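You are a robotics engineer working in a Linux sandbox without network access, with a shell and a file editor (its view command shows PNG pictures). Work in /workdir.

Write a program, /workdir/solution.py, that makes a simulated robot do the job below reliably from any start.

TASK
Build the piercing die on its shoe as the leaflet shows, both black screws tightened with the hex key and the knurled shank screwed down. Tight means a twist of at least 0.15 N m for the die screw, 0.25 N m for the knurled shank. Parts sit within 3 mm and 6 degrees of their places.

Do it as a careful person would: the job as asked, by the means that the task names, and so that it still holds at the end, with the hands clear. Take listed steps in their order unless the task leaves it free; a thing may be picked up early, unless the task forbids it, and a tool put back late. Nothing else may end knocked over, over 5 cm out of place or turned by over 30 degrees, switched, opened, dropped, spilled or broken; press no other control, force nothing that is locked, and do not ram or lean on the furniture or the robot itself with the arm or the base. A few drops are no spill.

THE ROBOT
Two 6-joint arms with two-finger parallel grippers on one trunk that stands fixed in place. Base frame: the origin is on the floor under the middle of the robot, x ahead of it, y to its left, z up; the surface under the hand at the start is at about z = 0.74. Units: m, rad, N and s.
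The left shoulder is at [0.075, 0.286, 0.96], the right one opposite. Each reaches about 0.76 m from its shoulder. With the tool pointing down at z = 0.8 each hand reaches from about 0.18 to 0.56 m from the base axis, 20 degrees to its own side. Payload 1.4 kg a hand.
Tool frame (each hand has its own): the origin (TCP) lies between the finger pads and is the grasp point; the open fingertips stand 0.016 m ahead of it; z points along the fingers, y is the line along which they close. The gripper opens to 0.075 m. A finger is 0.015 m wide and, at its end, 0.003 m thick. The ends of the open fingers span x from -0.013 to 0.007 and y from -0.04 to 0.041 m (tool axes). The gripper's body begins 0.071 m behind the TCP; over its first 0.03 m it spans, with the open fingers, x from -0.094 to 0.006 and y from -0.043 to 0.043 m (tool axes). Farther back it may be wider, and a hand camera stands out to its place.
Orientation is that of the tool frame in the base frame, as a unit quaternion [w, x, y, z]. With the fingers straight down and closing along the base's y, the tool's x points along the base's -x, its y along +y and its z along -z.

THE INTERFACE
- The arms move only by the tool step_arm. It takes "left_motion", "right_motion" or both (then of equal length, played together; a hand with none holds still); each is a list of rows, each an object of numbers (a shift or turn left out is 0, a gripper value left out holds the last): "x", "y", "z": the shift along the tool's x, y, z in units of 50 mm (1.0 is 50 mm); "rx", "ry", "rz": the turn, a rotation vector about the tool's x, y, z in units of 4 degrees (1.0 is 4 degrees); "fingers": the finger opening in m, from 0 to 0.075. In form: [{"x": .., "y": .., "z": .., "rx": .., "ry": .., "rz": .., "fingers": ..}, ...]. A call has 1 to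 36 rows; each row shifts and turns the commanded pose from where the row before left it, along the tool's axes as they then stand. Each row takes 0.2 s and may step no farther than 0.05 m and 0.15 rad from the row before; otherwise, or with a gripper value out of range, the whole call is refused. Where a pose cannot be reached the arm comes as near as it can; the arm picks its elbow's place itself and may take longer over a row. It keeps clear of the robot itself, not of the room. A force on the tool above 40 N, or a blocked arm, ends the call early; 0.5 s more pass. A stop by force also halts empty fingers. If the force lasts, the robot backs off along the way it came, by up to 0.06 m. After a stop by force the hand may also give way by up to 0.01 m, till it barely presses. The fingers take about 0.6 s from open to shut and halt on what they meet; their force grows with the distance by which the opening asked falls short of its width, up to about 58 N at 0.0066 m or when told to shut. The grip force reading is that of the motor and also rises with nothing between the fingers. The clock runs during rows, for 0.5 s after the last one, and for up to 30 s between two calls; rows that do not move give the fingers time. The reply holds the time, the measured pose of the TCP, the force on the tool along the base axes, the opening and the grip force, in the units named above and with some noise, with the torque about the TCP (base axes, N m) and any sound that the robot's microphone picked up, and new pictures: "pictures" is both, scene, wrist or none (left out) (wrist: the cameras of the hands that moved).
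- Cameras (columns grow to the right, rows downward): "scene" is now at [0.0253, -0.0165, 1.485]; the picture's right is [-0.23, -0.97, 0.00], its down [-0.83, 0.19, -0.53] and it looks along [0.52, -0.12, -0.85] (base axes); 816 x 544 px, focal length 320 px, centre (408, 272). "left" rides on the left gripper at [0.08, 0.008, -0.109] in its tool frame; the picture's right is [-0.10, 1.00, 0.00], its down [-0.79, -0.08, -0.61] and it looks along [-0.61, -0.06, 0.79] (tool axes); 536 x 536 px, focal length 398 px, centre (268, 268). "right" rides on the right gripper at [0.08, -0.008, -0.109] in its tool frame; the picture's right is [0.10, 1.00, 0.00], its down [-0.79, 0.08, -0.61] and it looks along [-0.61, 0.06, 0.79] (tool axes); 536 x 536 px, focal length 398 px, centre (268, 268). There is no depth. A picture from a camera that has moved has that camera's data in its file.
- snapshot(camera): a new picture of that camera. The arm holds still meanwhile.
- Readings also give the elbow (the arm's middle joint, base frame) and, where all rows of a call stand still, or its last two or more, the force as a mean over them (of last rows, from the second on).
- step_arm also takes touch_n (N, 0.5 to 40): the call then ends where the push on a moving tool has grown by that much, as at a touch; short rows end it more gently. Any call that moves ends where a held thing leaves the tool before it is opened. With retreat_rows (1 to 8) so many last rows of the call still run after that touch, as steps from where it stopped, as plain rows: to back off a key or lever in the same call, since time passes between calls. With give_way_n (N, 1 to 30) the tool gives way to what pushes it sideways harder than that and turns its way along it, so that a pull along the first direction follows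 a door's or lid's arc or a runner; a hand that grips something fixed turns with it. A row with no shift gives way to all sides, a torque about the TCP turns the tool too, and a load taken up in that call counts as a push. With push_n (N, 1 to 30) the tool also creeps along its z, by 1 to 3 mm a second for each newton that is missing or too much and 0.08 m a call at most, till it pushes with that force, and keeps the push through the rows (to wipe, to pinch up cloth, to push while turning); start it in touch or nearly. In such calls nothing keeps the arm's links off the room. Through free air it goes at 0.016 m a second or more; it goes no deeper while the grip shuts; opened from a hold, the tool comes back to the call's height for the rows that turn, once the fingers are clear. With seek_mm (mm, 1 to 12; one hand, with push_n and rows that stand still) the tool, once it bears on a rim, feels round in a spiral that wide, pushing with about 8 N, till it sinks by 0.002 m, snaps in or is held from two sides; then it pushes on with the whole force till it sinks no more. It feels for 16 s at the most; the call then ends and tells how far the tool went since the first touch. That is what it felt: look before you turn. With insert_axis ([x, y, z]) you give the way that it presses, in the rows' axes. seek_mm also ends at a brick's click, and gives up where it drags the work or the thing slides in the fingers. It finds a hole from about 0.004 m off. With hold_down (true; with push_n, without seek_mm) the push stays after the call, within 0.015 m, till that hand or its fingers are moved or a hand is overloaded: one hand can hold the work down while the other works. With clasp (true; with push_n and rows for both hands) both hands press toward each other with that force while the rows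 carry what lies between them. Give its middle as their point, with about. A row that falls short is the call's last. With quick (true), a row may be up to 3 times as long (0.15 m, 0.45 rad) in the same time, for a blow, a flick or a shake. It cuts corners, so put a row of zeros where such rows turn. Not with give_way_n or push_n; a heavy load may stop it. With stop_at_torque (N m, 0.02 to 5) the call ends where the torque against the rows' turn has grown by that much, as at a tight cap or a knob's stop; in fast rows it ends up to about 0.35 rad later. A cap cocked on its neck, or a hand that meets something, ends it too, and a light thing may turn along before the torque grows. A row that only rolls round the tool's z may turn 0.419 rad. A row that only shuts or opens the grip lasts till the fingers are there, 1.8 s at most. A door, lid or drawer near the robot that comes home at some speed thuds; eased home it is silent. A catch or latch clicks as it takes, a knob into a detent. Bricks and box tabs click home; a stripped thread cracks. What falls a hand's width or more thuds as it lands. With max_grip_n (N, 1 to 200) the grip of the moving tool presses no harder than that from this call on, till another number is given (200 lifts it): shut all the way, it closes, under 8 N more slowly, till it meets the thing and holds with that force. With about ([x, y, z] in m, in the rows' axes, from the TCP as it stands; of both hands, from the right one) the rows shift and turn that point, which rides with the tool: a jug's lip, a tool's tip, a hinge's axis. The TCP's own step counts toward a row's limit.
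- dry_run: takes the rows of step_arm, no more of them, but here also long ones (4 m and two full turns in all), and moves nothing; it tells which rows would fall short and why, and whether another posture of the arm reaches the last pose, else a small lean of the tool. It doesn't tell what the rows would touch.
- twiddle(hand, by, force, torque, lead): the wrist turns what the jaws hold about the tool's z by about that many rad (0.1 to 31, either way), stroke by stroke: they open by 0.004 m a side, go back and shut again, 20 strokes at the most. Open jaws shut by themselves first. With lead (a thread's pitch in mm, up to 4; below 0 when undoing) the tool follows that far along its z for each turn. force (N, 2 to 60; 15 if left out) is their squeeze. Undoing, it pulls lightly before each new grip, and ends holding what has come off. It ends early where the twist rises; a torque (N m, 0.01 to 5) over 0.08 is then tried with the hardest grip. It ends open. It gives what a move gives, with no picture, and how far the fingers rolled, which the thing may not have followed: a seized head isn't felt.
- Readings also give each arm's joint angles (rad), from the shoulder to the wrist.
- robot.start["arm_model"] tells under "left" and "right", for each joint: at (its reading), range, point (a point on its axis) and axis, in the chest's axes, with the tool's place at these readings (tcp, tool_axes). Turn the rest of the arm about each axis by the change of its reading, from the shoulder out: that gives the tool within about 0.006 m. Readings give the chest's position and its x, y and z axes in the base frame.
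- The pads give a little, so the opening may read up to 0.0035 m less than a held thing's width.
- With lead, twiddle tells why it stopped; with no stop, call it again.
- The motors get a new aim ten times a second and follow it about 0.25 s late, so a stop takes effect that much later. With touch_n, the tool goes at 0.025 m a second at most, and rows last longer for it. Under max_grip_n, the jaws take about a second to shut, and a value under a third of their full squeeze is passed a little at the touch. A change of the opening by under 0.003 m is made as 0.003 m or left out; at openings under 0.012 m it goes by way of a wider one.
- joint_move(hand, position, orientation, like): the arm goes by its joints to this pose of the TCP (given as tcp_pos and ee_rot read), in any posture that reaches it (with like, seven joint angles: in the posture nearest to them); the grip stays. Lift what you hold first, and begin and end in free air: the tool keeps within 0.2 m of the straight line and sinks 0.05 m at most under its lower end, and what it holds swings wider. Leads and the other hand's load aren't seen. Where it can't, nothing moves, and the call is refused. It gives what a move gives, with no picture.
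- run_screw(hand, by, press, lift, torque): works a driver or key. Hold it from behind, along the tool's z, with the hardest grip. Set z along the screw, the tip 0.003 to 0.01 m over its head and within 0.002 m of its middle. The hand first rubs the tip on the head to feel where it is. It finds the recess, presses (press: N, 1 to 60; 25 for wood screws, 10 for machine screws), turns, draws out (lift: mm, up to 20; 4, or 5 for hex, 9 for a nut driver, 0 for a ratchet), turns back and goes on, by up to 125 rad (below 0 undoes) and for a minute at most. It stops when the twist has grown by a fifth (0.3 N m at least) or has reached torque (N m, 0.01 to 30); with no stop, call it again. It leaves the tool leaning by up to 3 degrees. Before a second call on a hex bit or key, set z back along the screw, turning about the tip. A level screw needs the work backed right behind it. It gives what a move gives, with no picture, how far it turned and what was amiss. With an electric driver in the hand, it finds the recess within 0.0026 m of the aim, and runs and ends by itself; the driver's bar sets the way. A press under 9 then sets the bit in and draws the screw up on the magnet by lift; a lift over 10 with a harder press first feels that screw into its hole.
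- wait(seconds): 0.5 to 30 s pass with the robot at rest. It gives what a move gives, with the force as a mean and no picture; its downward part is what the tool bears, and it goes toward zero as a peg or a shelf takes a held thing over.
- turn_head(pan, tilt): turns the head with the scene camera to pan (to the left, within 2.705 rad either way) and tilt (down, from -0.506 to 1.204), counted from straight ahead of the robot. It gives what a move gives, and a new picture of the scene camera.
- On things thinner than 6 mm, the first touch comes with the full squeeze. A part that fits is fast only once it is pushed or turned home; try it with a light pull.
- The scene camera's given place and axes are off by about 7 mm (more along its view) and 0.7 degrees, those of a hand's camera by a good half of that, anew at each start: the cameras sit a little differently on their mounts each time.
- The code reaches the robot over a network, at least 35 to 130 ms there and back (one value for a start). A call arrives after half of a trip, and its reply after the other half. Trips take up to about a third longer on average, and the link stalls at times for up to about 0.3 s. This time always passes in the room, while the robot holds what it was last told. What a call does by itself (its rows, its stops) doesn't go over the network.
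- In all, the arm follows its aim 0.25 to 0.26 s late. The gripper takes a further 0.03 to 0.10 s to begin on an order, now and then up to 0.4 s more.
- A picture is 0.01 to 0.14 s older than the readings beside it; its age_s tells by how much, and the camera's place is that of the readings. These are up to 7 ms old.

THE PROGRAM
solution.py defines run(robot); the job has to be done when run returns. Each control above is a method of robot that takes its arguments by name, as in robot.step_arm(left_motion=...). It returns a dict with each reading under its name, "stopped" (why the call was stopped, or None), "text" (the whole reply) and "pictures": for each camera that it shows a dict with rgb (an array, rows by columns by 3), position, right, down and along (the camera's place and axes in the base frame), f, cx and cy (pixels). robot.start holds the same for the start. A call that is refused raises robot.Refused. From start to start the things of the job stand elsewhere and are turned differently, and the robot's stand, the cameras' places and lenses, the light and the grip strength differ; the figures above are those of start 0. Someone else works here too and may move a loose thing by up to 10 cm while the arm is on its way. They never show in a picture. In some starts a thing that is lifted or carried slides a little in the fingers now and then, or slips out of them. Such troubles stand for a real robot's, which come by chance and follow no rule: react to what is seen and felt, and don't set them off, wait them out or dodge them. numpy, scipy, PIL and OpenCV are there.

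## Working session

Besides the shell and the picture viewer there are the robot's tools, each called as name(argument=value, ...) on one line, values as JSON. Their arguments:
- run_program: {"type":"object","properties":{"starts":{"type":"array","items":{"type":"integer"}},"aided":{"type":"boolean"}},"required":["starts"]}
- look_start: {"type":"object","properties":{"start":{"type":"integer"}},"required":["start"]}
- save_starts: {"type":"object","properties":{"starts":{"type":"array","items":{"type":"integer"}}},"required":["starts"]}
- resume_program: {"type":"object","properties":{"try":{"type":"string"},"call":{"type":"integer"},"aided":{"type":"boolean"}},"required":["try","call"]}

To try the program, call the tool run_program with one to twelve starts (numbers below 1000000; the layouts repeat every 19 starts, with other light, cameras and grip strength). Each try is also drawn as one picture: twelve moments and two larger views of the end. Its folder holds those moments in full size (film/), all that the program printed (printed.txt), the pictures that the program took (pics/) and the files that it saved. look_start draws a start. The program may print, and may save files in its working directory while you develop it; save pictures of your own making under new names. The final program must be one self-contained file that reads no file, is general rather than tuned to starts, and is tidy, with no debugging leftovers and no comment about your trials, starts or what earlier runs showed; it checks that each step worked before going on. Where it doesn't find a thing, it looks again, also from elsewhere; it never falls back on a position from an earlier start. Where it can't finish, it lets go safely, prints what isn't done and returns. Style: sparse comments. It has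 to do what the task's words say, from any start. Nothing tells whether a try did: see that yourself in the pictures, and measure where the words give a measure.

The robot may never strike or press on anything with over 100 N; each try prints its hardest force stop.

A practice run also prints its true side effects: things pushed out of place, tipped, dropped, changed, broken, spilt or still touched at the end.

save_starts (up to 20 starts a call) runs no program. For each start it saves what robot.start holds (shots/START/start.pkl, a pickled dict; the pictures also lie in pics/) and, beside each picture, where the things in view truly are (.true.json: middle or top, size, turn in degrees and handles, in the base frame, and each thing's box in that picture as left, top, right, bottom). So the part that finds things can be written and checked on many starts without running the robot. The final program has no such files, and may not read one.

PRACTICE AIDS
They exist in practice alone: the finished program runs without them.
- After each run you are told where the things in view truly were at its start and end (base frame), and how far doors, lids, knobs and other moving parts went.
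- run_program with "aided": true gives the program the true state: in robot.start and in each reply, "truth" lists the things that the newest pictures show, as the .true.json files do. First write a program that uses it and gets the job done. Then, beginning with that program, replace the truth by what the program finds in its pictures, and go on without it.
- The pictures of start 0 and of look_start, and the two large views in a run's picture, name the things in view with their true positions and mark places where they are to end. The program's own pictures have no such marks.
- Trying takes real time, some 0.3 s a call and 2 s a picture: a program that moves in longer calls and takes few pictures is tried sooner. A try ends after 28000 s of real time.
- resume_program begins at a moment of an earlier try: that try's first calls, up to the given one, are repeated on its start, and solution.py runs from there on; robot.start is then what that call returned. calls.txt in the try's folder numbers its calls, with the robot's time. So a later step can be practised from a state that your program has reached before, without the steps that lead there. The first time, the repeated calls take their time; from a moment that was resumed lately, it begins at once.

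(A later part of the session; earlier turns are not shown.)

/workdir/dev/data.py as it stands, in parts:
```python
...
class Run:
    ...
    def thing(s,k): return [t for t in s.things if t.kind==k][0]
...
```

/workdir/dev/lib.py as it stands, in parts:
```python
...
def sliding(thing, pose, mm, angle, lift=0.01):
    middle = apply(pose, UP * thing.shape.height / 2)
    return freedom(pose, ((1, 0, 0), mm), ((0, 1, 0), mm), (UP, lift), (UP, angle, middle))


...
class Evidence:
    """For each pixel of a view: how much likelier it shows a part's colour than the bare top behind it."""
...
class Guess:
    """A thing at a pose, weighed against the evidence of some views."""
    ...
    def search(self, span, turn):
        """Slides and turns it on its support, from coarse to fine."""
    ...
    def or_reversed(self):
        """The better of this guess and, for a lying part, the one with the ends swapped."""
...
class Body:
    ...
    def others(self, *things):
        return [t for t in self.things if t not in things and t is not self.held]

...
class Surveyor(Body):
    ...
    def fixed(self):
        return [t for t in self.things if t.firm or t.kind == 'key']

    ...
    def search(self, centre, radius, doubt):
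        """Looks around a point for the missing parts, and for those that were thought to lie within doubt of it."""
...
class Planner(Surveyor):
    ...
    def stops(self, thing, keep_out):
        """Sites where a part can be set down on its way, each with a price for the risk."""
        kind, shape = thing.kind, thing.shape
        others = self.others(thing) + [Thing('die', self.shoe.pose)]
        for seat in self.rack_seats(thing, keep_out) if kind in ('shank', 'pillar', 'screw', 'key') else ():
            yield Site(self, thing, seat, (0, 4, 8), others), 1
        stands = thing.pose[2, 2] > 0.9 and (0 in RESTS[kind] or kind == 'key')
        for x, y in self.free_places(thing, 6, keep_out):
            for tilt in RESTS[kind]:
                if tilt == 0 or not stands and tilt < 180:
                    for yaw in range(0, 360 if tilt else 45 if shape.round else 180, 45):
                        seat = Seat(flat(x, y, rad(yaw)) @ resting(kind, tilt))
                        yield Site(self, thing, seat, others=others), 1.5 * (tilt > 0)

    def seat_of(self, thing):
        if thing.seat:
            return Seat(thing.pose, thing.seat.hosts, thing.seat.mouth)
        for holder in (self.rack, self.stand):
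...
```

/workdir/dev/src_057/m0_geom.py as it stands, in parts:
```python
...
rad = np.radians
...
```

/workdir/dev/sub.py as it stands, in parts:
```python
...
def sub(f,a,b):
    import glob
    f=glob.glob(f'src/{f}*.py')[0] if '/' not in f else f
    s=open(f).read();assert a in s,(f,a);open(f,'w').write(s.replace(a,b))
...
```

```bash
cd /workdir && cat src/m9_build.py src/m9_main.py src/m8b_screw.py
```

```text
# ---------------------------------------------------------------- the job

# The leaflet's steps: part, its places on the shoe, height of its foot there, height of the mouth that it meets,
# how early it may be let go, and the parts by which it is aimed.
STEPS = (('pin', PINS, 5, 25, (0, 3, 6), ('shoe',)),
         ('block', ((0, 0),), 25, 40, (0, 3), ('shoe', 'pin')),
         ('button', PUNCHES, 25, 41, (0, 3, 6), ('block',)),
         ('screw', SCREWS, 24.5, 41, (0, 3, 6), ('block', 'button')),
         ('pillar', PILLARS, 5.5, 25, (0,), ('shoe', 'block')),
         ('spring', PILLARS, 25, 116, (0, 8, 16), ('pillar',)),
         ('plate', ((0, 0),), 75, 116, (0,), ('shoe', 'pillar')),
         ('bush', PILLARS, 75, 116, (0, 3, 6), ('pillar',)),
         ('punch', PUNCHES, 56, 93, (0, 4, 8), ('plate',)),
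         ('shank', ((0, 0),), 92.5, 103, (0,), ('plate', 'punch')))


class Builder(Screwer):
    """Works through the leaflet."""

    def __init__(self, robot):
        super().__init__(robot)
        self.jobs = [('find the parts', 'prepare', ())]
        for step in STEPS:
            self.jobs += [(f'fit a {step[0]}', 'fit', (step, place)) for place in step[1]]
            if step[0] == 'screw':
                self.jobs += [('tighten the screws', 'tighten_screws', ()), ('put the key back', 'stow_key', ())]
        self.jobs += [('screw the shank down', 'tighten_shank', ()), ('leave the key in its stand', 'stow_key', ())]
        self.tight, self.origin = [], None

    def parts(self, kind, firm):
        return [t for t in self.things if t.kind == kind and t.firm == firm]

    def seat(self, step, place):
        kind, _, foot, mouth, _, hosts = step
        pose = self.shoe.pose @ shift(*place, foot)
        if kind in ('punch', 'shank'):
            plate = self.parts('plate', True)[0].pose
            pose = flat(*plate[:2, 3], yaw_of(plate)) @ shift(*place, foot)
        hosts = [t for t in self.things if t.firm and t.kind in hosts]
        if kind in ('spring', 'bush'):
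            hosts = [min(hosts, key=lambda t: norm((t.middle - pose[:3, 3])[:2]))]
        return Seat(pose, hosts, mouth)

    def put_back(self):
        """Returns a held part to where it was taken, or else to a free place."""
        if self.held and self.held is self.key:
            self.return_key(self.origin)
        if self.held and not self.origin.skew:
            with suppress(Trouble):
                self.set_down(self.origin)
        if self.held:
            self.lay_down(self.origin.part)

    def attempt(self, action, *arguments):
        """Tries an action; after a mishap the hands are emptied and what was lost is looked for."""
        try:
            try:
                action(*arguments)
                return True
            except Trouble:
                note('TROUBLE', sys.exc_info()[1])  #dbg
                self.put_back()
        except Lost as lost:
            note('LOST', lost)  #dbg
            self.find_again(lost.thing)
        return False

    def carry(self, thing, source, target):
        note(thing.kind, 'plan', source.arm.name, source.cost, target.cost, 'tilt', round(np.degrees(np.arctan2(source.hold.pose[0, 2], -source.hold.pose[2, 2]))), source.hold.pose[:3, 3], 'drop', target.drop, thing.middle, 'to', target.seat.pose[:3, 3])  #dbg
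        self.origin = source
        self.pick(thing, source)
        self.set_down(self.way_back(target) if self.stand in target.seat.hosts else target)

    def try_carrying(self, thing, source, target):
        """Returns whether it worked. A grasp that failed, and its like, is less welcome from then on."""
        done = self.attempt(self.carry, thing, source, target)
        for hold in () if done else holds(thing.kind):
            hold.cost += 1.5 * (hold.width == source.hold.width and norm((hold.pose - source.hold.pose)[:3, :3]) < 0.3)
        return done

    def put_aside(self, thing, keep_out=()):
        """Moves a part to a place from which it is easily fitted. Returns whether there was a way."""
        if thing is self.key:
            site = Site(self, thing, self.home)
        else:
            _, places, foot, mouth, drops, _ = next(step for step in STEPS if step[0] == thing.kind)
            fixed = [t for t in self.things if t.firm and t.kind != thing.kind]
            site = Site(self, thing, Seat(self.shoe.pose @ shift(*places[0], foot), (), mouth), drops, fixed)
        _, source, target = self.route(thing, site, False, keep_out)
        if source:
            self.try_carrying(thing, source, target)
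        return bool(source)

    def make_room(self, thing):
        """Puts aside what keeps the hands from a part. Returns whether there was such a thing to move."""
        blocker, keep_out = self.in_the_way(thing)
        if blocker: note('make room', thing.kind, blocker.kind)  #dbg
        return bool(blocker) and self.put_aside(blocker, keep_out)

    def bring(self, kind, seat, drops):
        """Brings a loose part of a kind to a seat, and returns it."""
        for _ in range(10):
            if not self.parts(kind, False):
                self.search(self.shoe.middle, np.inf, 0)
            others = [t for t in self.things if t.firm or not (t.seat and t.seat.hosts == seat.hosts and t.kind == kind)]
            site = Site(self, Thing(kind, seat.pose), seat, drops, others)
            ways = [(*self.route(thing, site), thing) for thing in self.parts(kind, False)]
            if not ways:
                raise Trouble(f'no {kind} is to be seen')
            _, source, target, thing = min(ways, key=lambda way: (way[3] in others, way[0]))
            if (not source or source.cost > 6) and self.make_room(thing):
                continue
            if not source:
                raise Trouble(f'no {kind} is within reach')
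            if self.try_carrying(thing, source, target) and target.seat is seat:
                return thing
        raise Trouble(f'the {kind} could not be brought to its place')

    def fit(self, step, place):
        self.bring(step[0], self.seat(step, place), step[4]).firm = True

    def use_key(self):
        screws = [screw for screw in self.parts('screw', True) if screw not in self.tight]
        stance, strokes = self.key_plan(screws)
        self.origin = stance
        self.pick(self.key, stance)
        for screw, stroke in zip(screws, strokes):
            save(self)  #dbg
            self.tighten(screw, stroke)
            self.tight.append(screw)
        save(self)  #dbg
        self.put_back()

    def tighten_screws(self):
        for _ in range(8):
            self.stow_key()
            self.attempt(self.use_key)
            if len(self.tight) == 2:
                return
        raise Trouble('the screws do not get tight')

    def stow_key(self):
        def stowed():
            return self.key and self.stand in self.seat_of(self.key).hosts

        if stowed():
            self.attempt(self.check_key, min(self.arms, key=lambda arm: norm(arm.base - self.key.middle)))
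        if not stowed():
            self.bring('key', self.home, (0,))

    def tighten_shank(self):
        step, place = STEPS[-1], (0, 0)
        for _ in range(3):
            if not self.parts('shank', True):
                self.fit(step, place)
            seat = self.seat(step, place)
            seat.pose = shift(z=-5.2) @ seat.pose
            if self.attempt(self.screw_down, self.parts('shank', True)[0], seat):
                return
        raise Trouble('the shank does not get tight')

    def fetch_early(self):
        """Brings forward the parts that the die would cut off."""
        for step in STEPS[5:]:
            for thing in self.parts(step[0], False):
                if thing in self.things and self.cut_off(thing):
                    self.make_room(thing)
                    if thing in self.things:
                        self.put_aside(thing)

    def prepare(self):
        self.find_fixtures()
        gather(self, self.reply)  #dbg
        self.calibrate()
        self.map_bench()
        self.take_stock()
        finish(self); save(self)  #dbg
        self.fetch_early()

    def build(self):
        while self.jobs:
            if self.calls: save(self, self.jobs[0][0])  #dbg
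            _, method, arguments = self.jobs[0]
            getattr(self, method)(*arguments)
            self.jobs.pop(0)

    def withdraw(self):
        """Lays down what a hand still holds, and takes both hands away."""
        self.put_back()
        for arm in sorted(self.arms, key=lambda arm: -arm.pose[2, 3]):
            self.park(arm)


def run(robot):
    builder = Builder(robot)
    for stage in (builder.build, builder.withdraw):
        try:
            stage()
        except (Trouble, Lost, robot.Refused) as trouble:
            print(f'Stopped: {trouble}.')
    print('Not done: ' + '; '.join(job[0] for job in builder.jobs) + '.' if builder.jobs else 'The die is built.')


# ---------------------------------------------------------------- turning screws

PITCH, SCREW_TRAVEL = 1.25, 4.5


def turned_by(pose, degrees):
    """An upright part's pose after a clockwise turn."""
    return pose @ rot_z(-rad(degrees))


class Stroke:
    """The longest of some clockwise turns that a hand can make with its hold on an upright part."""

    def __init__(self, body, thing, pose, arm, hold, opening, rise, lengths):
        self.arm, self.hold, self.length, self.cost = arm, hold, 0, np.inf
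        tools = np.array([turned_by(pose, a) @ hold.pose for a in range(0, 360, 6)])
        ease = np.minimum(arm.margin(tools), arm.margin(shift(z=rise) @ tools))
        cloud, obstacles = body.cloud(arm, opening, hold.width), Obstacles(body.others(thing))
        for i in np.nonzero(ease > 0.05)[0]:
            ease[i] = min(ease[i], body.gap(cloud, tools[i], obstacles) / 40)
        for length in lengths:
            worst = np.min([np.roll(ease, -k) for k in range(length // 6 + 1)], 0)
            if worst.max() > 0.05:
                self.length, self.start = length, turned_by(pose, 6 * worst.argmax())
                self.cost = 0.12 / min(worst.max(), 0.6) + 600 / length
                break


class Screwer(Handler):
    """Tightens the screws with the key, and the shank by hand."""

    def wind(self, arm, tool, axis, length, torque):
        """Turns a tool pose clockwise about an upright axis. Returns whether the twist reached a torque."""
        path = [about(axis, -rad(a)) @ tool for a in range(6, length + 1, 6)]
        log = []  #dbg
        if self.follow(arm, path, 29, stop_at_torque=0.4):
            for angle in np.arange(wrap(-yaw_of(arm.pose @ inverse(tool)) - 1) + 1.09, rad(length + 3), 0.07):
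                stopped = self.follow(arm, [about(axis, -angle) @ tool], 29)
                log.append(round(float(arm.torque[2]), 2))  #dbg
                if stopped or arm.torque[2] > torque:
                    break
        tight = arm.torque[2] > torque
        note('   wound', np.degrees(-yaw_of(arm.pose @ inverse(tool))), 'Tz', arm.torque[2], log[:12], 'F', arm.force, 'off', apply(arm.pose @ inverse(tool), axis) - axis)  #dbg
        self.follow(arm, [about(axis, rad(3 + 3 * tight)) @ arm.pose])
        return tight

    def swing_back(self, arm, tool, axis):
        angle = wrap(yaw_of(tool @ inverse(arm.pose)) - 2) + 2
        self.follow(arm, [about(axis, a) @ tool for a in np.linspace(-angle, 0, 16)])
        self.anchor(arm)

    def key_plan(self, screws):
        """The stance at the stand, and a stroke for each screw."""
        best, obstacles = (np.inf,), Obstacles(self.others(self.key))
        for arm, hold in product(self.arms, HANDLE_HOLDS):
            stances = []
            for end, skew in product((0, 180), KEY_TURNS):
                seat = Seat(turned_by(self.home.pose, end + skew), [self.stand], 25)
                tool = seat.pose @ hold.pose
                margin = min(arm.margin(tool), arm.margin(shift(z=35) @ tool))
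                if margin > 0.02 and self.gap(self.cloud(arm, 75), tool, obstacles) > 5:
                    cost = 0.12 / min(margin, 0.6) + (skew / 15) ** 2 + hold.cost
                    stances.append(Stance(seat, arm, hold, tool, 35, 0, 40 + abs(skew), cost))
            if stances:
                stance = min(stances, key=lambda s: s.cost)
                strokes = [Stroke(self, self.key, shift(*s.pose[:2, 3], 48), arm, hold, 18, 20, (126, 66)) for s in screws]
                best = min(best, (stance.cost + sum(s.cost for s in strokes), stance, strokes), key=lambda way: way[0])
        if not np.isfinite(best[0]):
            raise Trouble('the key is out of reach')
        note('key plan', best[0], best[1].arm.name, 'tilt', np.degrees(np.arccos(-best[1].hold.pose[2, 2])), best[1].opening - 40, [s.length for s in best[2]])  #dbg
        return best[1:]

    def way_back(self, stance):
        """A stance at the stand with more room for the arm, from which the key is turned to the given one."""
        arm, axis = stance.arm, stance.seat.entry
        cloud, obstacles = self.cloud(arm, 30), Obstacles(self.others(self.key))

        def ease(angle):
            tools = [about(axis, a) @ stance.tool for a in np.linspace(0, angle, 5)]
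            return min(0.3, arm.margin(shift(z=stance.rise) @ tools[-1]), *(self.gap(cloud, T, obstacles) / 25 for T in tools))

        angle = max(rad([0, -10, 10, -20, 20, -30, 30, -40, 40]), key=ease)
        note('  way back', np.degrees(angle), ease(0), ease(angle))  #dbg
        back = Stance(stance.seat, arm, stance.hold, about(axis, angle) @ stance.tool, stance.rise, 0, stance.opening, 0)
        back.turn, back.astray = -angle, stance.astray
        return back

    def return_key(self, origin):
        """Puts the key into its stand with the hold that it has by now, or into the rack where that cannot be done."""
        hold = Hold(inverse(self.grip), origin.hold.pinch, origin.hold.width, 0)
        for seats in ([self.home], self.rack_seats(self.key)):
            stances = filter(None, (Site(self, self.key, seat, hold=hold).stance(origin.arm, 0) for seat in seats))
            if stance := min(stances, key=lambda stance: stance.cost, default=None):
                note('  return key', stance.cost, stance.seat.hosts[0].kind, np.degrees(wrap(yaw_of(stance.part) - yaw_of(self.home.pose), np.pi)))  #dbg
                if stance.seat.hosts == origin.seat.hosts:
                    stance.astray = origin.astray
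                with suppress(Trouble):
                    self.set_down(self.way_back(stance) if stance.seat is self.home else stance)
            if not self.held:
                return

    def steady_error(self, stroke, head, vantages, seat):
        """The share of the hand's error that does not turn with the key, from its tip as seen at both ends of a stroke."""
        arm, tool, seen = stroke.arm, stroke.arm.pose, []
        self.watch_key(stroke.hold, vantages, seat)
        self.follow(arm, [about(head, a) @ tool for a in np.linspace(0, -rad(stroke.length), 16)])
        for _ in range(2):
            self.track(self.observe(arm, vantages, seat))
            seen.append((arm.pose[:3, :3], (self.key.pose - arm.pose)[:3, 3] + arm.astray))
            self.swing_back(arm, tool, head)
        (A, a), (B, b) = seen
        turn = B @ A.T
        return np.r_[np.linalg.solve((np.eye(3) - turn)[:2, :2], (b - turn @ a)[:2]), arm.astray[2]].clip(-4, 4)

    def watch_key(self, hold, vantages, seat):
        """Follows the key in the fingers, and gives up the hold once it has slipped far."""
        share = self.track(self.observe(self.holder, vantages, seat))
        slip = apply(inverse(self.grip), hold.pinch) - apply(hold.pose, hold.pinch)
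        tilt = norm(untwist(self.grip @ hold.pose)[3:])
        note('  held', slip, np.degrees(tilt), self.near(self.key))  #dbg
        if share < 0.4 or abs(slip[0]) > 16 or abs(slip[2] - 3) > 9 or tilt > rad(12):
            raise Trouble('the key has slipped in the fingers')

    def tighten(self, screw, stroke):
        """Sets the key into a screw and turns it, stroke by stroke, till it meets the torque twice running."""
        arm, upright = stroke.arm, frame(stroke.start[:3, :3], 0)
        seat = Seat(screw.pose, [t for t in self.things if t.firm and t.kind in ('block', 'button')], 50)
        head = apply(screw.seat.pose, UP * screw.shape.height)
        self.use(arm)
        self.travel(arm, shift(*head + 14 * UP) @ upright @ inverse(self.grip))
        swept = [turned_by(stroke.start, a) @ stroke.hold.pose for a in np.linspace(0, stroke.length, 7)]
        vantages = self.vantages(arm, head + np.outer((1, 15, 50), UP), swept)
        steady, tight = self.steady_error(stroke, head, vantages, seat), False
        note('  steady', steady)  #dbg
        for _ in range(3600 // stroke.length):
            self.watch_key(stroke.hold, vantages, seat)
            arm.astray = steady
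            grip = inverse(arm.pose) @ self.key.pose
            tip, sunk = grip[:3, 3], (screw.seat.pose - screw.pose)[2, 3]
            note('  head', head, sunk, self.near(screw))  #dbg
            goal = shift(*head) @ upright @ inverse(grip)
            tool = shift(z=-5.5 - sunk) @ self.descend(arm, goal, tip, np.outer((7, 4.5, 2.5), UP) - UP * sunk / 2, 0.8)
            self.follow(arm, [tool], 3)
            note('   in', apply(arm.pose, tip) - apply(goal, tip), arm.force)  #dbg
            tool = shift(z=max(arm.force[2] - 8, 0) / 2) @ tool
            was_tight, tight = tight, self.wind(arm, tool, apply(tool, tip), stroke.length, 0.45)
            self.slide(arm, shift(z=17 + sunk) @ arm.pose, 7)
            screw.pose = shift(z=-min(sunk + stroke.length / 400, SCREW_TRAVEL)) @ screw.seat.pose
            if tight and was_tight:
                return
            self.swing_back(arm, shift(z=17 + sunk) @ tool, head)
        raise Trouble('a screw does not get tight')

    def screw_down(self, shank, seat):
        """Turns the standing shank by its knurled rim till it is tight in its seat."""
        strokes = [Stroke(self, shank, shift(z=3) @ seat.pose, arm, hold, 58, 52, range(168, 40, -18))
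                   for arm, hold in product(self.arms, holds('shank'))
                   if hold.width == 44 and hold.pinch[2] in (8, 11) and hold.pose[2, 2] < -0.3]
        stroke = min(strokes, key=lambda s: s.cost + s.hold.cost + 3 * s.hold.pose[2, 2])
        if not stroke.length:
            raise Trouble('the shank is out of reach')
        arm, axis, tool = stroke.arm, seat.entry, shift(z=-3) @ stroke.start @ stroke.hold.pose
        note('stroke', arm.name, stroke.length, stroke.cost, stroke.hold.pinch, 'tilt', np.degrees(np.arccos(-stroke.hold.pose[2, 2])))  #dbg
        self.use(arm)
        self.travel(arm, shift(z=55) @ tool, 58)
        height, tight = shank.pose[2, 3] - seat.pose[2, 3], False
        self.descend(arm, shift(z=height) @ tool, (0, 0, 10), np.outer((30, 12, 3), UP))
        for count in range(2400 // stroke.length):
            goal = shift(z=max(height - count * PITCH * stroke.length / 360, 0.5)) @ tool
            self.slide(arm, goal)
            self.stay(arm, 1, fingers=0)
            note('  grip', arm.width, apply(arm.pose @ inverse(goal), axis) - axis, self.near(shank))  #dbg
            gripped = arm.width > 40
            tight = gripped and self.wind(arm, shift(z=-2) @ goal, axis, stroke.length, 0.55)
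            self.stay(arm, 1, fingers=58)
            if tight or not gripped:
                break
            self.swing_back(arm, goal, axis)
        self.slide(arm, shift(z=55) @ arm.pose)
        shank.pose, shank.seat = seat.pose, seat
        self.inspect(shank, self.observe(arm, self.vantages(arm, seat.entry + np.outer((6, 14), UP), [arm.pose]), seat))
        if not tight:
            raise Trouble('the shank does not get tight')
```

```bash
cd /workdir && PYTHONPATH=dev python - <<'E'
from sub import *
sub('m8_', """        others = self.others(thing)
        evidence = [Evidence(view, self.bench, [t for t in self.fixed() if t is not thing])]
        guess = Guess(thing.kind, thing.pose, evidence, others).search(8, rad(16)).or_reversed()
        if guess.quality < 0.8:
            rival = Guess(thing.kind, thing.pose, evidence, others).search(24, rad(40))
            guess = rival if rival.quality > max(guess.quality + 0.3, 0.7) else guess
        pose = guess.thing.pose
        fit = Fit([view], thing, pose, sliding(thing, pose, 1.5, 0.05, 0.5), others, (4, 3, 2, 2))
""", """        others = self.others(thing)

        def outline(guess):
            return Fit([view], thing, guess.thing.pose, sliding(thing, guess.thing.pose, 1.5, 0.05, 0.5), others, (4, 3, 2, 2))

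        evidence = [Evidence(view, self.bench, [t for t in self.fixed() if t is not thing])]
        guess = Guess(thing.kind, thing.pose, evidence, others).search(8, rad(16))
        if (rival := guess.or_reversed()) is not guess and outline(rival).share > outline(guess).share - 0.05:
            guess = rival
        if guess.quality < 0.8:
            rival = Guess(thing.kind, thing.pose, evidence, others).search(24, rad(40))
            guess = rival if rival.quality > max(guess.quality + 0.3, 0.7) else guess
        pose, fit = guess.thing.pose, outline(guess)
""")
E
cat src/m0_geom.py src/m1_arm.py src/m2_view.py
```

```text
"""Builds the piercing die on its shoe.

Lengths are in mm. The world frame is the base frame with z = 0 on the bench top.
"""
from collections import Counter
from contextlib import suppress
from functools import cache
from itertools import combinations, compress, product

import cv2
import numpy as np
from scipy.optimize import least_squares, milp
from scipy.spatial.transform import Rotation
import pickle, time, os, sys  #dbg

cv2.setNumThreads(1)
rad = np.radians
norm = np.linalg.norm
BENCH = np.array([0, 0, 740.0])
UP = np.array([0, 0, 1.0])


class Trouble(Exception):
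    """A step did not work out."""


class Lost(Exception):
    """A thing is no longer where it was thought to be."""

    def __init__(self, thing, how):
        super().__init__(f'the {thing.kind} {how}')
        self.thing = thing


LOG = []  #dbg
def note(*a):  #dbg
    with open('notes.txt', 'a') as f:  #dbg
        print(*[np.round(x, 2) if isinstance(x, (float, np.ndarray, np.floating)) else x for x in a], file=f)  #dbg
np.set_printoptions(precision=2, suppress=True, linewidth=170)  #dbg


# ---------------------------------------------------------------- geometry

def shift(x=0.0, y=0.0, z=0.0):
    return np.array([[1, 0, 0, x], [0, 1, 0, y], [0, 0, 1, z], [0, 0, 0, 1.0]])


def rot_x(a):
    c, s = np.cos(a), np.sin(a)
    return np.array([[1, 0, 0, 0], [0, c, -s, 0], [0, s, c, 0], [0, 0, 0, 1]])


def rot_y(a):
    c, s = np.cos(a), np.sin(a)
    return np.array([[c, 0, s, 0], [0, 1, 0, 0], [-s, 0, c, 0], [0, 0, 0, 1]])


def rot_z(a):
    c, s = np.cos(a), np.sin(a)
    return np.array([[c, -s, 0, 0], [s, c, 0, 0], [0, 0, 1, 0], [0, 0, 0, 1]])


def frame(R, p):
    T = np.eye(4)
    T[:3, :3], T[:3, 3] = R, p
    return T


def inverse(T):
    return frame(T[:3, :3].T, -T[:3, 3] @ T[:3, :3])


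def apply(T, points):
    return np.asarray(points) @ T[:3, :3].T + T[:3, 3]


def twist(x):
    """Pose from a shift and a rotation vector."""
    return frame(cv2.Rodrigues(np.array(x[3:6], float))[0], x[:3])


def untwist(T):
    return np.r_[T[:3, 3], Rotation.from_matrix(T[:3, :3]).as_rotvec()]


def adjoint(T):
    A = np.zeros((6, 6))
    A[:3, :3] = A[3:, 3:] = T[:3, :3]
    A[:3, 3:] = np.cross(T[:3, 3], T[:3, :3], axisb=0, axisc=0)
    return A


def flat(x, y, yaw=0.0, z=0.0):
    return shift(x, y, z) @ rot_z(yaw)


def about(point, angle):
    """A turn about the upright line through a point."""
    return shift(*point) @ rot_z(angle) @ shift(*-point)


def yaw_of(T):
    return np.arctan2(T[1, 0], T[0, 0])


def wrap(a, period=2 * np.pi):
    return (a + period / 2) % period - period / 2


def unit(v):
    return v / np.maximum(norm(v, axis=-1, keepdims=True), 1e-9)


def blend(A, B, t):
    return A @ twist(untwist(inverse(A) @ B) * t)


DOWN = np.diag([-1.0, 1, -1, 1])


def pointing(heading, tilt):
    """Tool turned down, its fingers leaning by tilt toward heading, the camera on the other side."""
    return rot_z(heading) @ rot_y(-tilt) @ DOWN


# ---------------------------------------------------------------- arms

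WRIST = np.array([44, 0, 166.3])
UPPER, FORE, CRANK = 264.0, np.hypot(245, 60), np.arctan2(245, 60)
JOINT_AXES = (2, 1, 1, 1, 0, 2)
LINK_MASS = np.array([0, 1.0, 0.8, 0.4, 0, 0.9])
# Slices of a finger along the tool's z: (z, lowest x, thickness). Its straight edge is at x = 7.
FINGER = np.array([(16, -3, 3), (0, -19, 6.5), (-20, -38, 14), (-35, -56, 24), (-45, -76, 33), (-60, -94, 36)])
# An arm's errors: joint zeros, sag of joints 2 to 5, backlash of joint 1, shoulder pose, camera pose.
ZERO, SAG, LASH, MOUNT, CAMERA = slice(0, 6), slice(6, 10), 10, slice(11, 17), slice(17, 23)
ERROR_MEAN = np.r_[np.zeros(6), rad([0.05, 0.22, 0.4, 1.5]), rad(0.06), 0, 0, 2, 0, rad(-0.55), np.zeros(7)]
ERROR_SPREAD = np.r_[rad([1.8] * 6), rad([0.1, 0.15, 0.4, 0.8]), rad(0.03),
                     5, 5, 5, rad([0.4, 0.4, 0.01]), 5, 5, 5, rad([0.6] * 3)]


class Arm:
    """Kinematics of one arm, with a model of how its true pose differs from its readings."""

    def __init__(self, name, start):
        self.name = name
        self.side = 1 if name == 'left' else -1
        self.base = np.array([60, 300.0 * self.side, 220])
        swing = sorted((2.583 * self.side, -3.019 * self.side))
        self.low = np.array([swing[0], -1.536, 0.45, -1.536, -1.536, -2.059])
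        self.high = np.array([swing[1], 2.059, 2.95, 1.536, 1.536, 2.059])
        self.slack, self.astray = 0.0, np.zeros(3)
        self.set_error(ERROR_MEAN)
        self.q = self.wood = None
        self.read(start)
        self.command = self.reading
        self.opening = self.width
        self.mount = inverse(self.reading) @ camera_frame(start['pictures'][name])

    def set_error(self, error):
        """Also ties the true poses to the arm's real footing, by taking the readings as right straight ahead."""
        self.error, ahead = error, self.around(0, 360, 100)
        true = self.true_chain(self.solve(ahead), 0)[6]
        self.footing = flat(*ahead[:2, 3], -error[0]) @ shift(*-true[:2, 3])

    def read(self, reply):
        w, x, y, z = reply[self.name + '_ee_rot']
        self.reading = frame(Rotation.from_quat([x, y, z, w]).as_matrix(),
                             1000 * np.array(reply[self.name + '_tcp_pos']) - BENCH)
        self.force = np.array(reply[self.name + '_contact_force'])
        self.torque = np.array(reply[self.name + '_ft_torque'])
        self.width = 1000 * reply[self.name + '_gripper_width']
        q = self.solve(self.reading)
        if self.q is not None:
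            self.slack = np.clip(self.slack - (q[0] - self.q[0]) / ERROR_MEAN[LASH], -1, 1)
        self.q = q

    def chain(self, q):
        """Frames of the six joints and of the tool."""
        frames = [shift(*self.base) @ rot_z(q[0])]
        for step in (shift(20) @ rot_y(q[1]), shift(z=UPPER) @ rot_y(q[2] - np.pi / 2),
                     shift(245, 0, 60) @ rot_y(q[3] - np.pi / 2), shift(z=-74) @ rot_x(q[4]),
                     rot_z(q[5]), DOWN @ shift(*WRIST)):
            frames.append(frames[-1] @ step)
        return np.array(frames)

    def solve(self, T, straightest=0.0):
        """Joint angles for one pose or many; the arm is stretched toward those that are too far."""
        x, y, z = np.moveaxis(T[..., :3, 3] - T[..., :3, :3] @ WRIST - self.base, -1, 0)
        swing = np.arctan2(y, x)
        R = np.moveaxis(T[..., :3, :3] * (-1, 1, -1), (-2, -1), (0, 1))
        out, across = np.cos(swing) * R[0] + np.sin(swing) * R[1], np.cos(swing) * R[1] - np.sin(swing) * R[0]
        pitch = np.arctan2(out[2], R[2, 2])
        r, z = np.hypot(x, y) - 20 + 74 * np.sin(pitch), z + 74 * np.cos(pitch)
        bend = np.arccos(np.clip((r * r + z * z - UPPER ** 2 - FORE ** 2) / (2 * UPPER * FORE), -1, np.cos(straightest)))
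        shoulder = np.arctan2(r, z) - np.arctan2(FORE * np.sin(bend), UPPER + FORE * np.cos(bend))
        elbow = bend - CRANK + np.pi / 2
        return np.stack([swing, shoulder, elbow, pitch - shoulder - elbow + np.pi,
                         np.arcsin(np.clip(-across[2], -1, 1)), np.arctan2(across[0], across[1])], -1)

    def load(self, q):
        """Gravity's torque on each joint in N m."""
        F = self.chain(q)
        p = F[:, :3, 3]
        centres = np.array([p[0], (p[1] + p[2]) / 2, (p[2] + p[3]) / 2, p[4], p[4], p[5] - 46 * F[5, :3, 2]])
        mass = np.cumsum(LINK_MASS[::-1])[::-1]
        lever = np.cumsum((centres * LINK_MASS[:, None])[::-1], 0)[::-1] - mass[:, None] * p[:6]
        axes = F[range(6), :3, JOINT_AXES]
        return 0.0098 * (lever[:, 0] * axes[:, 1] - lever[:, 1] * axes[:, 0])

    def deflection(self, load, slack):
        d = self.error[ZERO].copy()
        d[1:5] += self.error[SAG] * load[1:5]
        d[0] += self.error[LASH] * slack
        return d

    def stand(self):
        return shift(*self.base + self.astray) @ twist(self.error[MOUNT]) @ shift(*-self.base)

    def true_chain(self, q, slack):
        return self.stand() @ self.chain(q + self.deflection(self.load(q), slack))

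    @property
    def pose(self):
        return self.true_chain(self.q, self.slack)[6]

    @property
    def eye(self):
        """The camera's pose in the tool frame."""
        return self.mount @ twist(self.error[CAMERA])

    def joints_for(self, T):
        """The joint readings at which the tool is truly at T, or as near as they and the real joints allow."""
        straightest = self.low[2] + CRANK - np.pi / 2
        real = self.chain(np.clip(self.solve(self.footing @ T, straightest), self.low, self.high))[6]
        q = self.solve(inverse(self.footing @ self.stand()) @ real, straightest + self.error[2])
        return np.clip(q - self.deflection(self.load(q - self.deflection(self.load(q), 0)), 0), self.low, self.high)

    def nearest(self, T):
        return T if self.margin(T) >= 0 else self.true_chain(self.joints_for(T), 0)[6]

    def margin(self, T):
        """How far the joints stay from their limits at one pose or many: in rad, or in dm of reach."""
        q = self.solve(np.array([inverse(self.stand()) @ T, self.footing @ T]))
        q[0] -= self.error[ZERO]
        room = np.minimum(q - self.low, self.high - q).min(0)
        return np.minimum(room.min(-1), room[..., 2] * (0.27 + 0.64 * abs(room[..., 2])))

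    def camera_jacobian(self, q, slack):
        """The camera's pose, and its motion in its own frame for a change of each error."""
        F = self.true_chain(q, slack)
        camera = F[6] @ self.eye
        back = inverse(camera)
        joints = np.array([adjoint(back @ F[i])[:, 3 + JOINT_AXES[i]] for i in range(6)]).T
        return camera, np.c_[joints, joints[:, 1:5] * self.load(q)[1:5], joints[:, 0] * slack,
                             adjoint(back @ shift(*self.base)), np.eye(6)]

    def skeleton(self, T):
        """Spheres (x, y, z, radius) that cover the arm at a tool pose."""
        F = self.chain(self.solve(T))
        knots = np.vstack([F[1:3, :3, 3], apply(F[2], (60, 0, 60)), F[3:5, :3, 3],
                           apply(F[6], [(88, 0, -114), (-44, 0, -70), (-5, 0, 0)])])
        columns = (*knots.T, (76, 82, 72, 68, 62, 20, 58, 38))
        return np.transpose([np.interp(np.arange(0, 7.1, 0.2), range(8), column) for column in columns])

    def around(self, swing, radius, z, tilt=0.0, roll=0.0):
        """Tool pose in cylinder coordinates about the shoulder; angles in degrees."""
        return (flat(*self.base[:2], rad(swing)) @ shift(radius, 0, z) @ rot_y(-rad(tilt))
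                @ rot_z(rad(roll)) @ DOWN)

    def arc(self, A, B):
        """Poses from A to B that swing about the shoulder and turn each wrist joint evenly."""
        ends = []
        for T in (A, B):
            q = self.solve(T)
            local = apply(rot_z(-q[0]), T[:3, 3] - self.base)
            ends.append(np.r_[local, q[0], q[1] + q[2] + q[3] - np.pi, q[4], q[5]])
        change = ends[1] - ends[0]
        count = int(max(norm(change[:3]) + 500 * abs(change[3]), 300 * abs(change[3:]).sum()) / 25) + 1
        path = []
        for t in np.arange(1, count + 1) / count:
            x, y, z, swing, pitch, lean, roll = ends[0] + t * change
            path.append(shift(*self.base) @ rot_z(swing) @ shift(x, y, z) @ rot_y(pitch) @ rot_x(lean)
                        @ rot_z(roll) @ DOWN)
        return path


# ---------------------------------------------------------------- pictures

def camera_frame(picture):
    u, _, v = np.linalg.svd(np.c_[picture['right'], picture['down'], picture['along']])
    return frame(u @ v, 1000 * np.array(picture['position']) - BENCH)


def sample(image, pixels):
    """Bilinear look-up at an array of (column, row)."""
    points = np.asarray(pixels, np.float32).reshape(-1, 2)
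    count = len(points)
    grid = np.zeros((-(-count // 1024) * 1024 or 1024, 2), np.float32)
    grid[:count] = points
    values = cv2.remap(image, grid.reshape(-1, 1024, 2), None, cv2.INTER_LINEAR)
    return values.reshape(len(grid), *image.shape[2:])[:count].reshape(*np.shape(pixels)[:-1], *image.shape[2:])


class View:
    """A picture with its camera's pose; that of a hand camera follows the arm's calibration."""
    play, carries, screens = np.zeros((3, 3)), None, ()

    def __init__(self, picture, arm=None):
        self.rgb = np.ascontiguousarray(picture['rgb'])
        self.f = picture['f']
        self.centre = np.array([picture['cx'], picture['cy']]) - 0.5
        self.arm = arm
        self.pose = camera_frame(picture)
        if arm:
            self.q, self.slack, self.width = arm.q, arm.slack, arm.width
        self.update()

    def update(self):
        self.free = np.zeros(self.rgb.shape[:2], np.uint8)
        self.free[2:-2, 2:-2] = 1
        if self.arm:
            self.tool = self.arm.true_chain(self.q, self.slack)[6]
            self.pose = self.tool @ self.arm.eye
            for side in (-1, 1):
                slices = [[(x, side * (self.width / 2 + y), z) for x, y in ((7, 0), (7, thick), (low, 0))]
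                          for z, low, thick in FINGER]
                for a, b in zip(slices, slices[1:]):
                    self.hide(apply(self.tool, a + b), 4)
            self.hide(apply(self.tool, list(product((7,), (-150, 150), (-54, -105)))), 4)

    def hide(self, points, border=2):
        local = apply(inverse(self.pose), points)
        if (local[:, 2] > 5).all():
            hull = cv2.convexHull(np.round(self.pixels(local)).astype(np.int32))
            cv2.fillConvexPoly(self.free, hull, 0)
            cv2.polylines(self.free, [hull], True, 0, 2 * border)

    def pixels(self, local):
        return local[..., :2] / np.maximum(local[..., 2:], 1) * self.f + self.centre

    def project(self, points):
        return self.pixels(apply(inverse(self.pose), points))

    def on_plane(self, pixels, z):
        rays = (np.asarray(pixels) - self.centre) / self.f @ self.pose[:3, :2].T + self.pose[:3, 2]
        return self.pose[:3, 3] + rays * (z - self.pose[2, 3]) / np.minimum(rays[..., 2:], -1e-3)

    def shows(self, pixels):
        return sample(self.free, pixels) > 0

    @property
    def image(self):
        return cv2.GaussianBlur(self.rgb.astype(np.float32), (0, 0), 0.7)
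```

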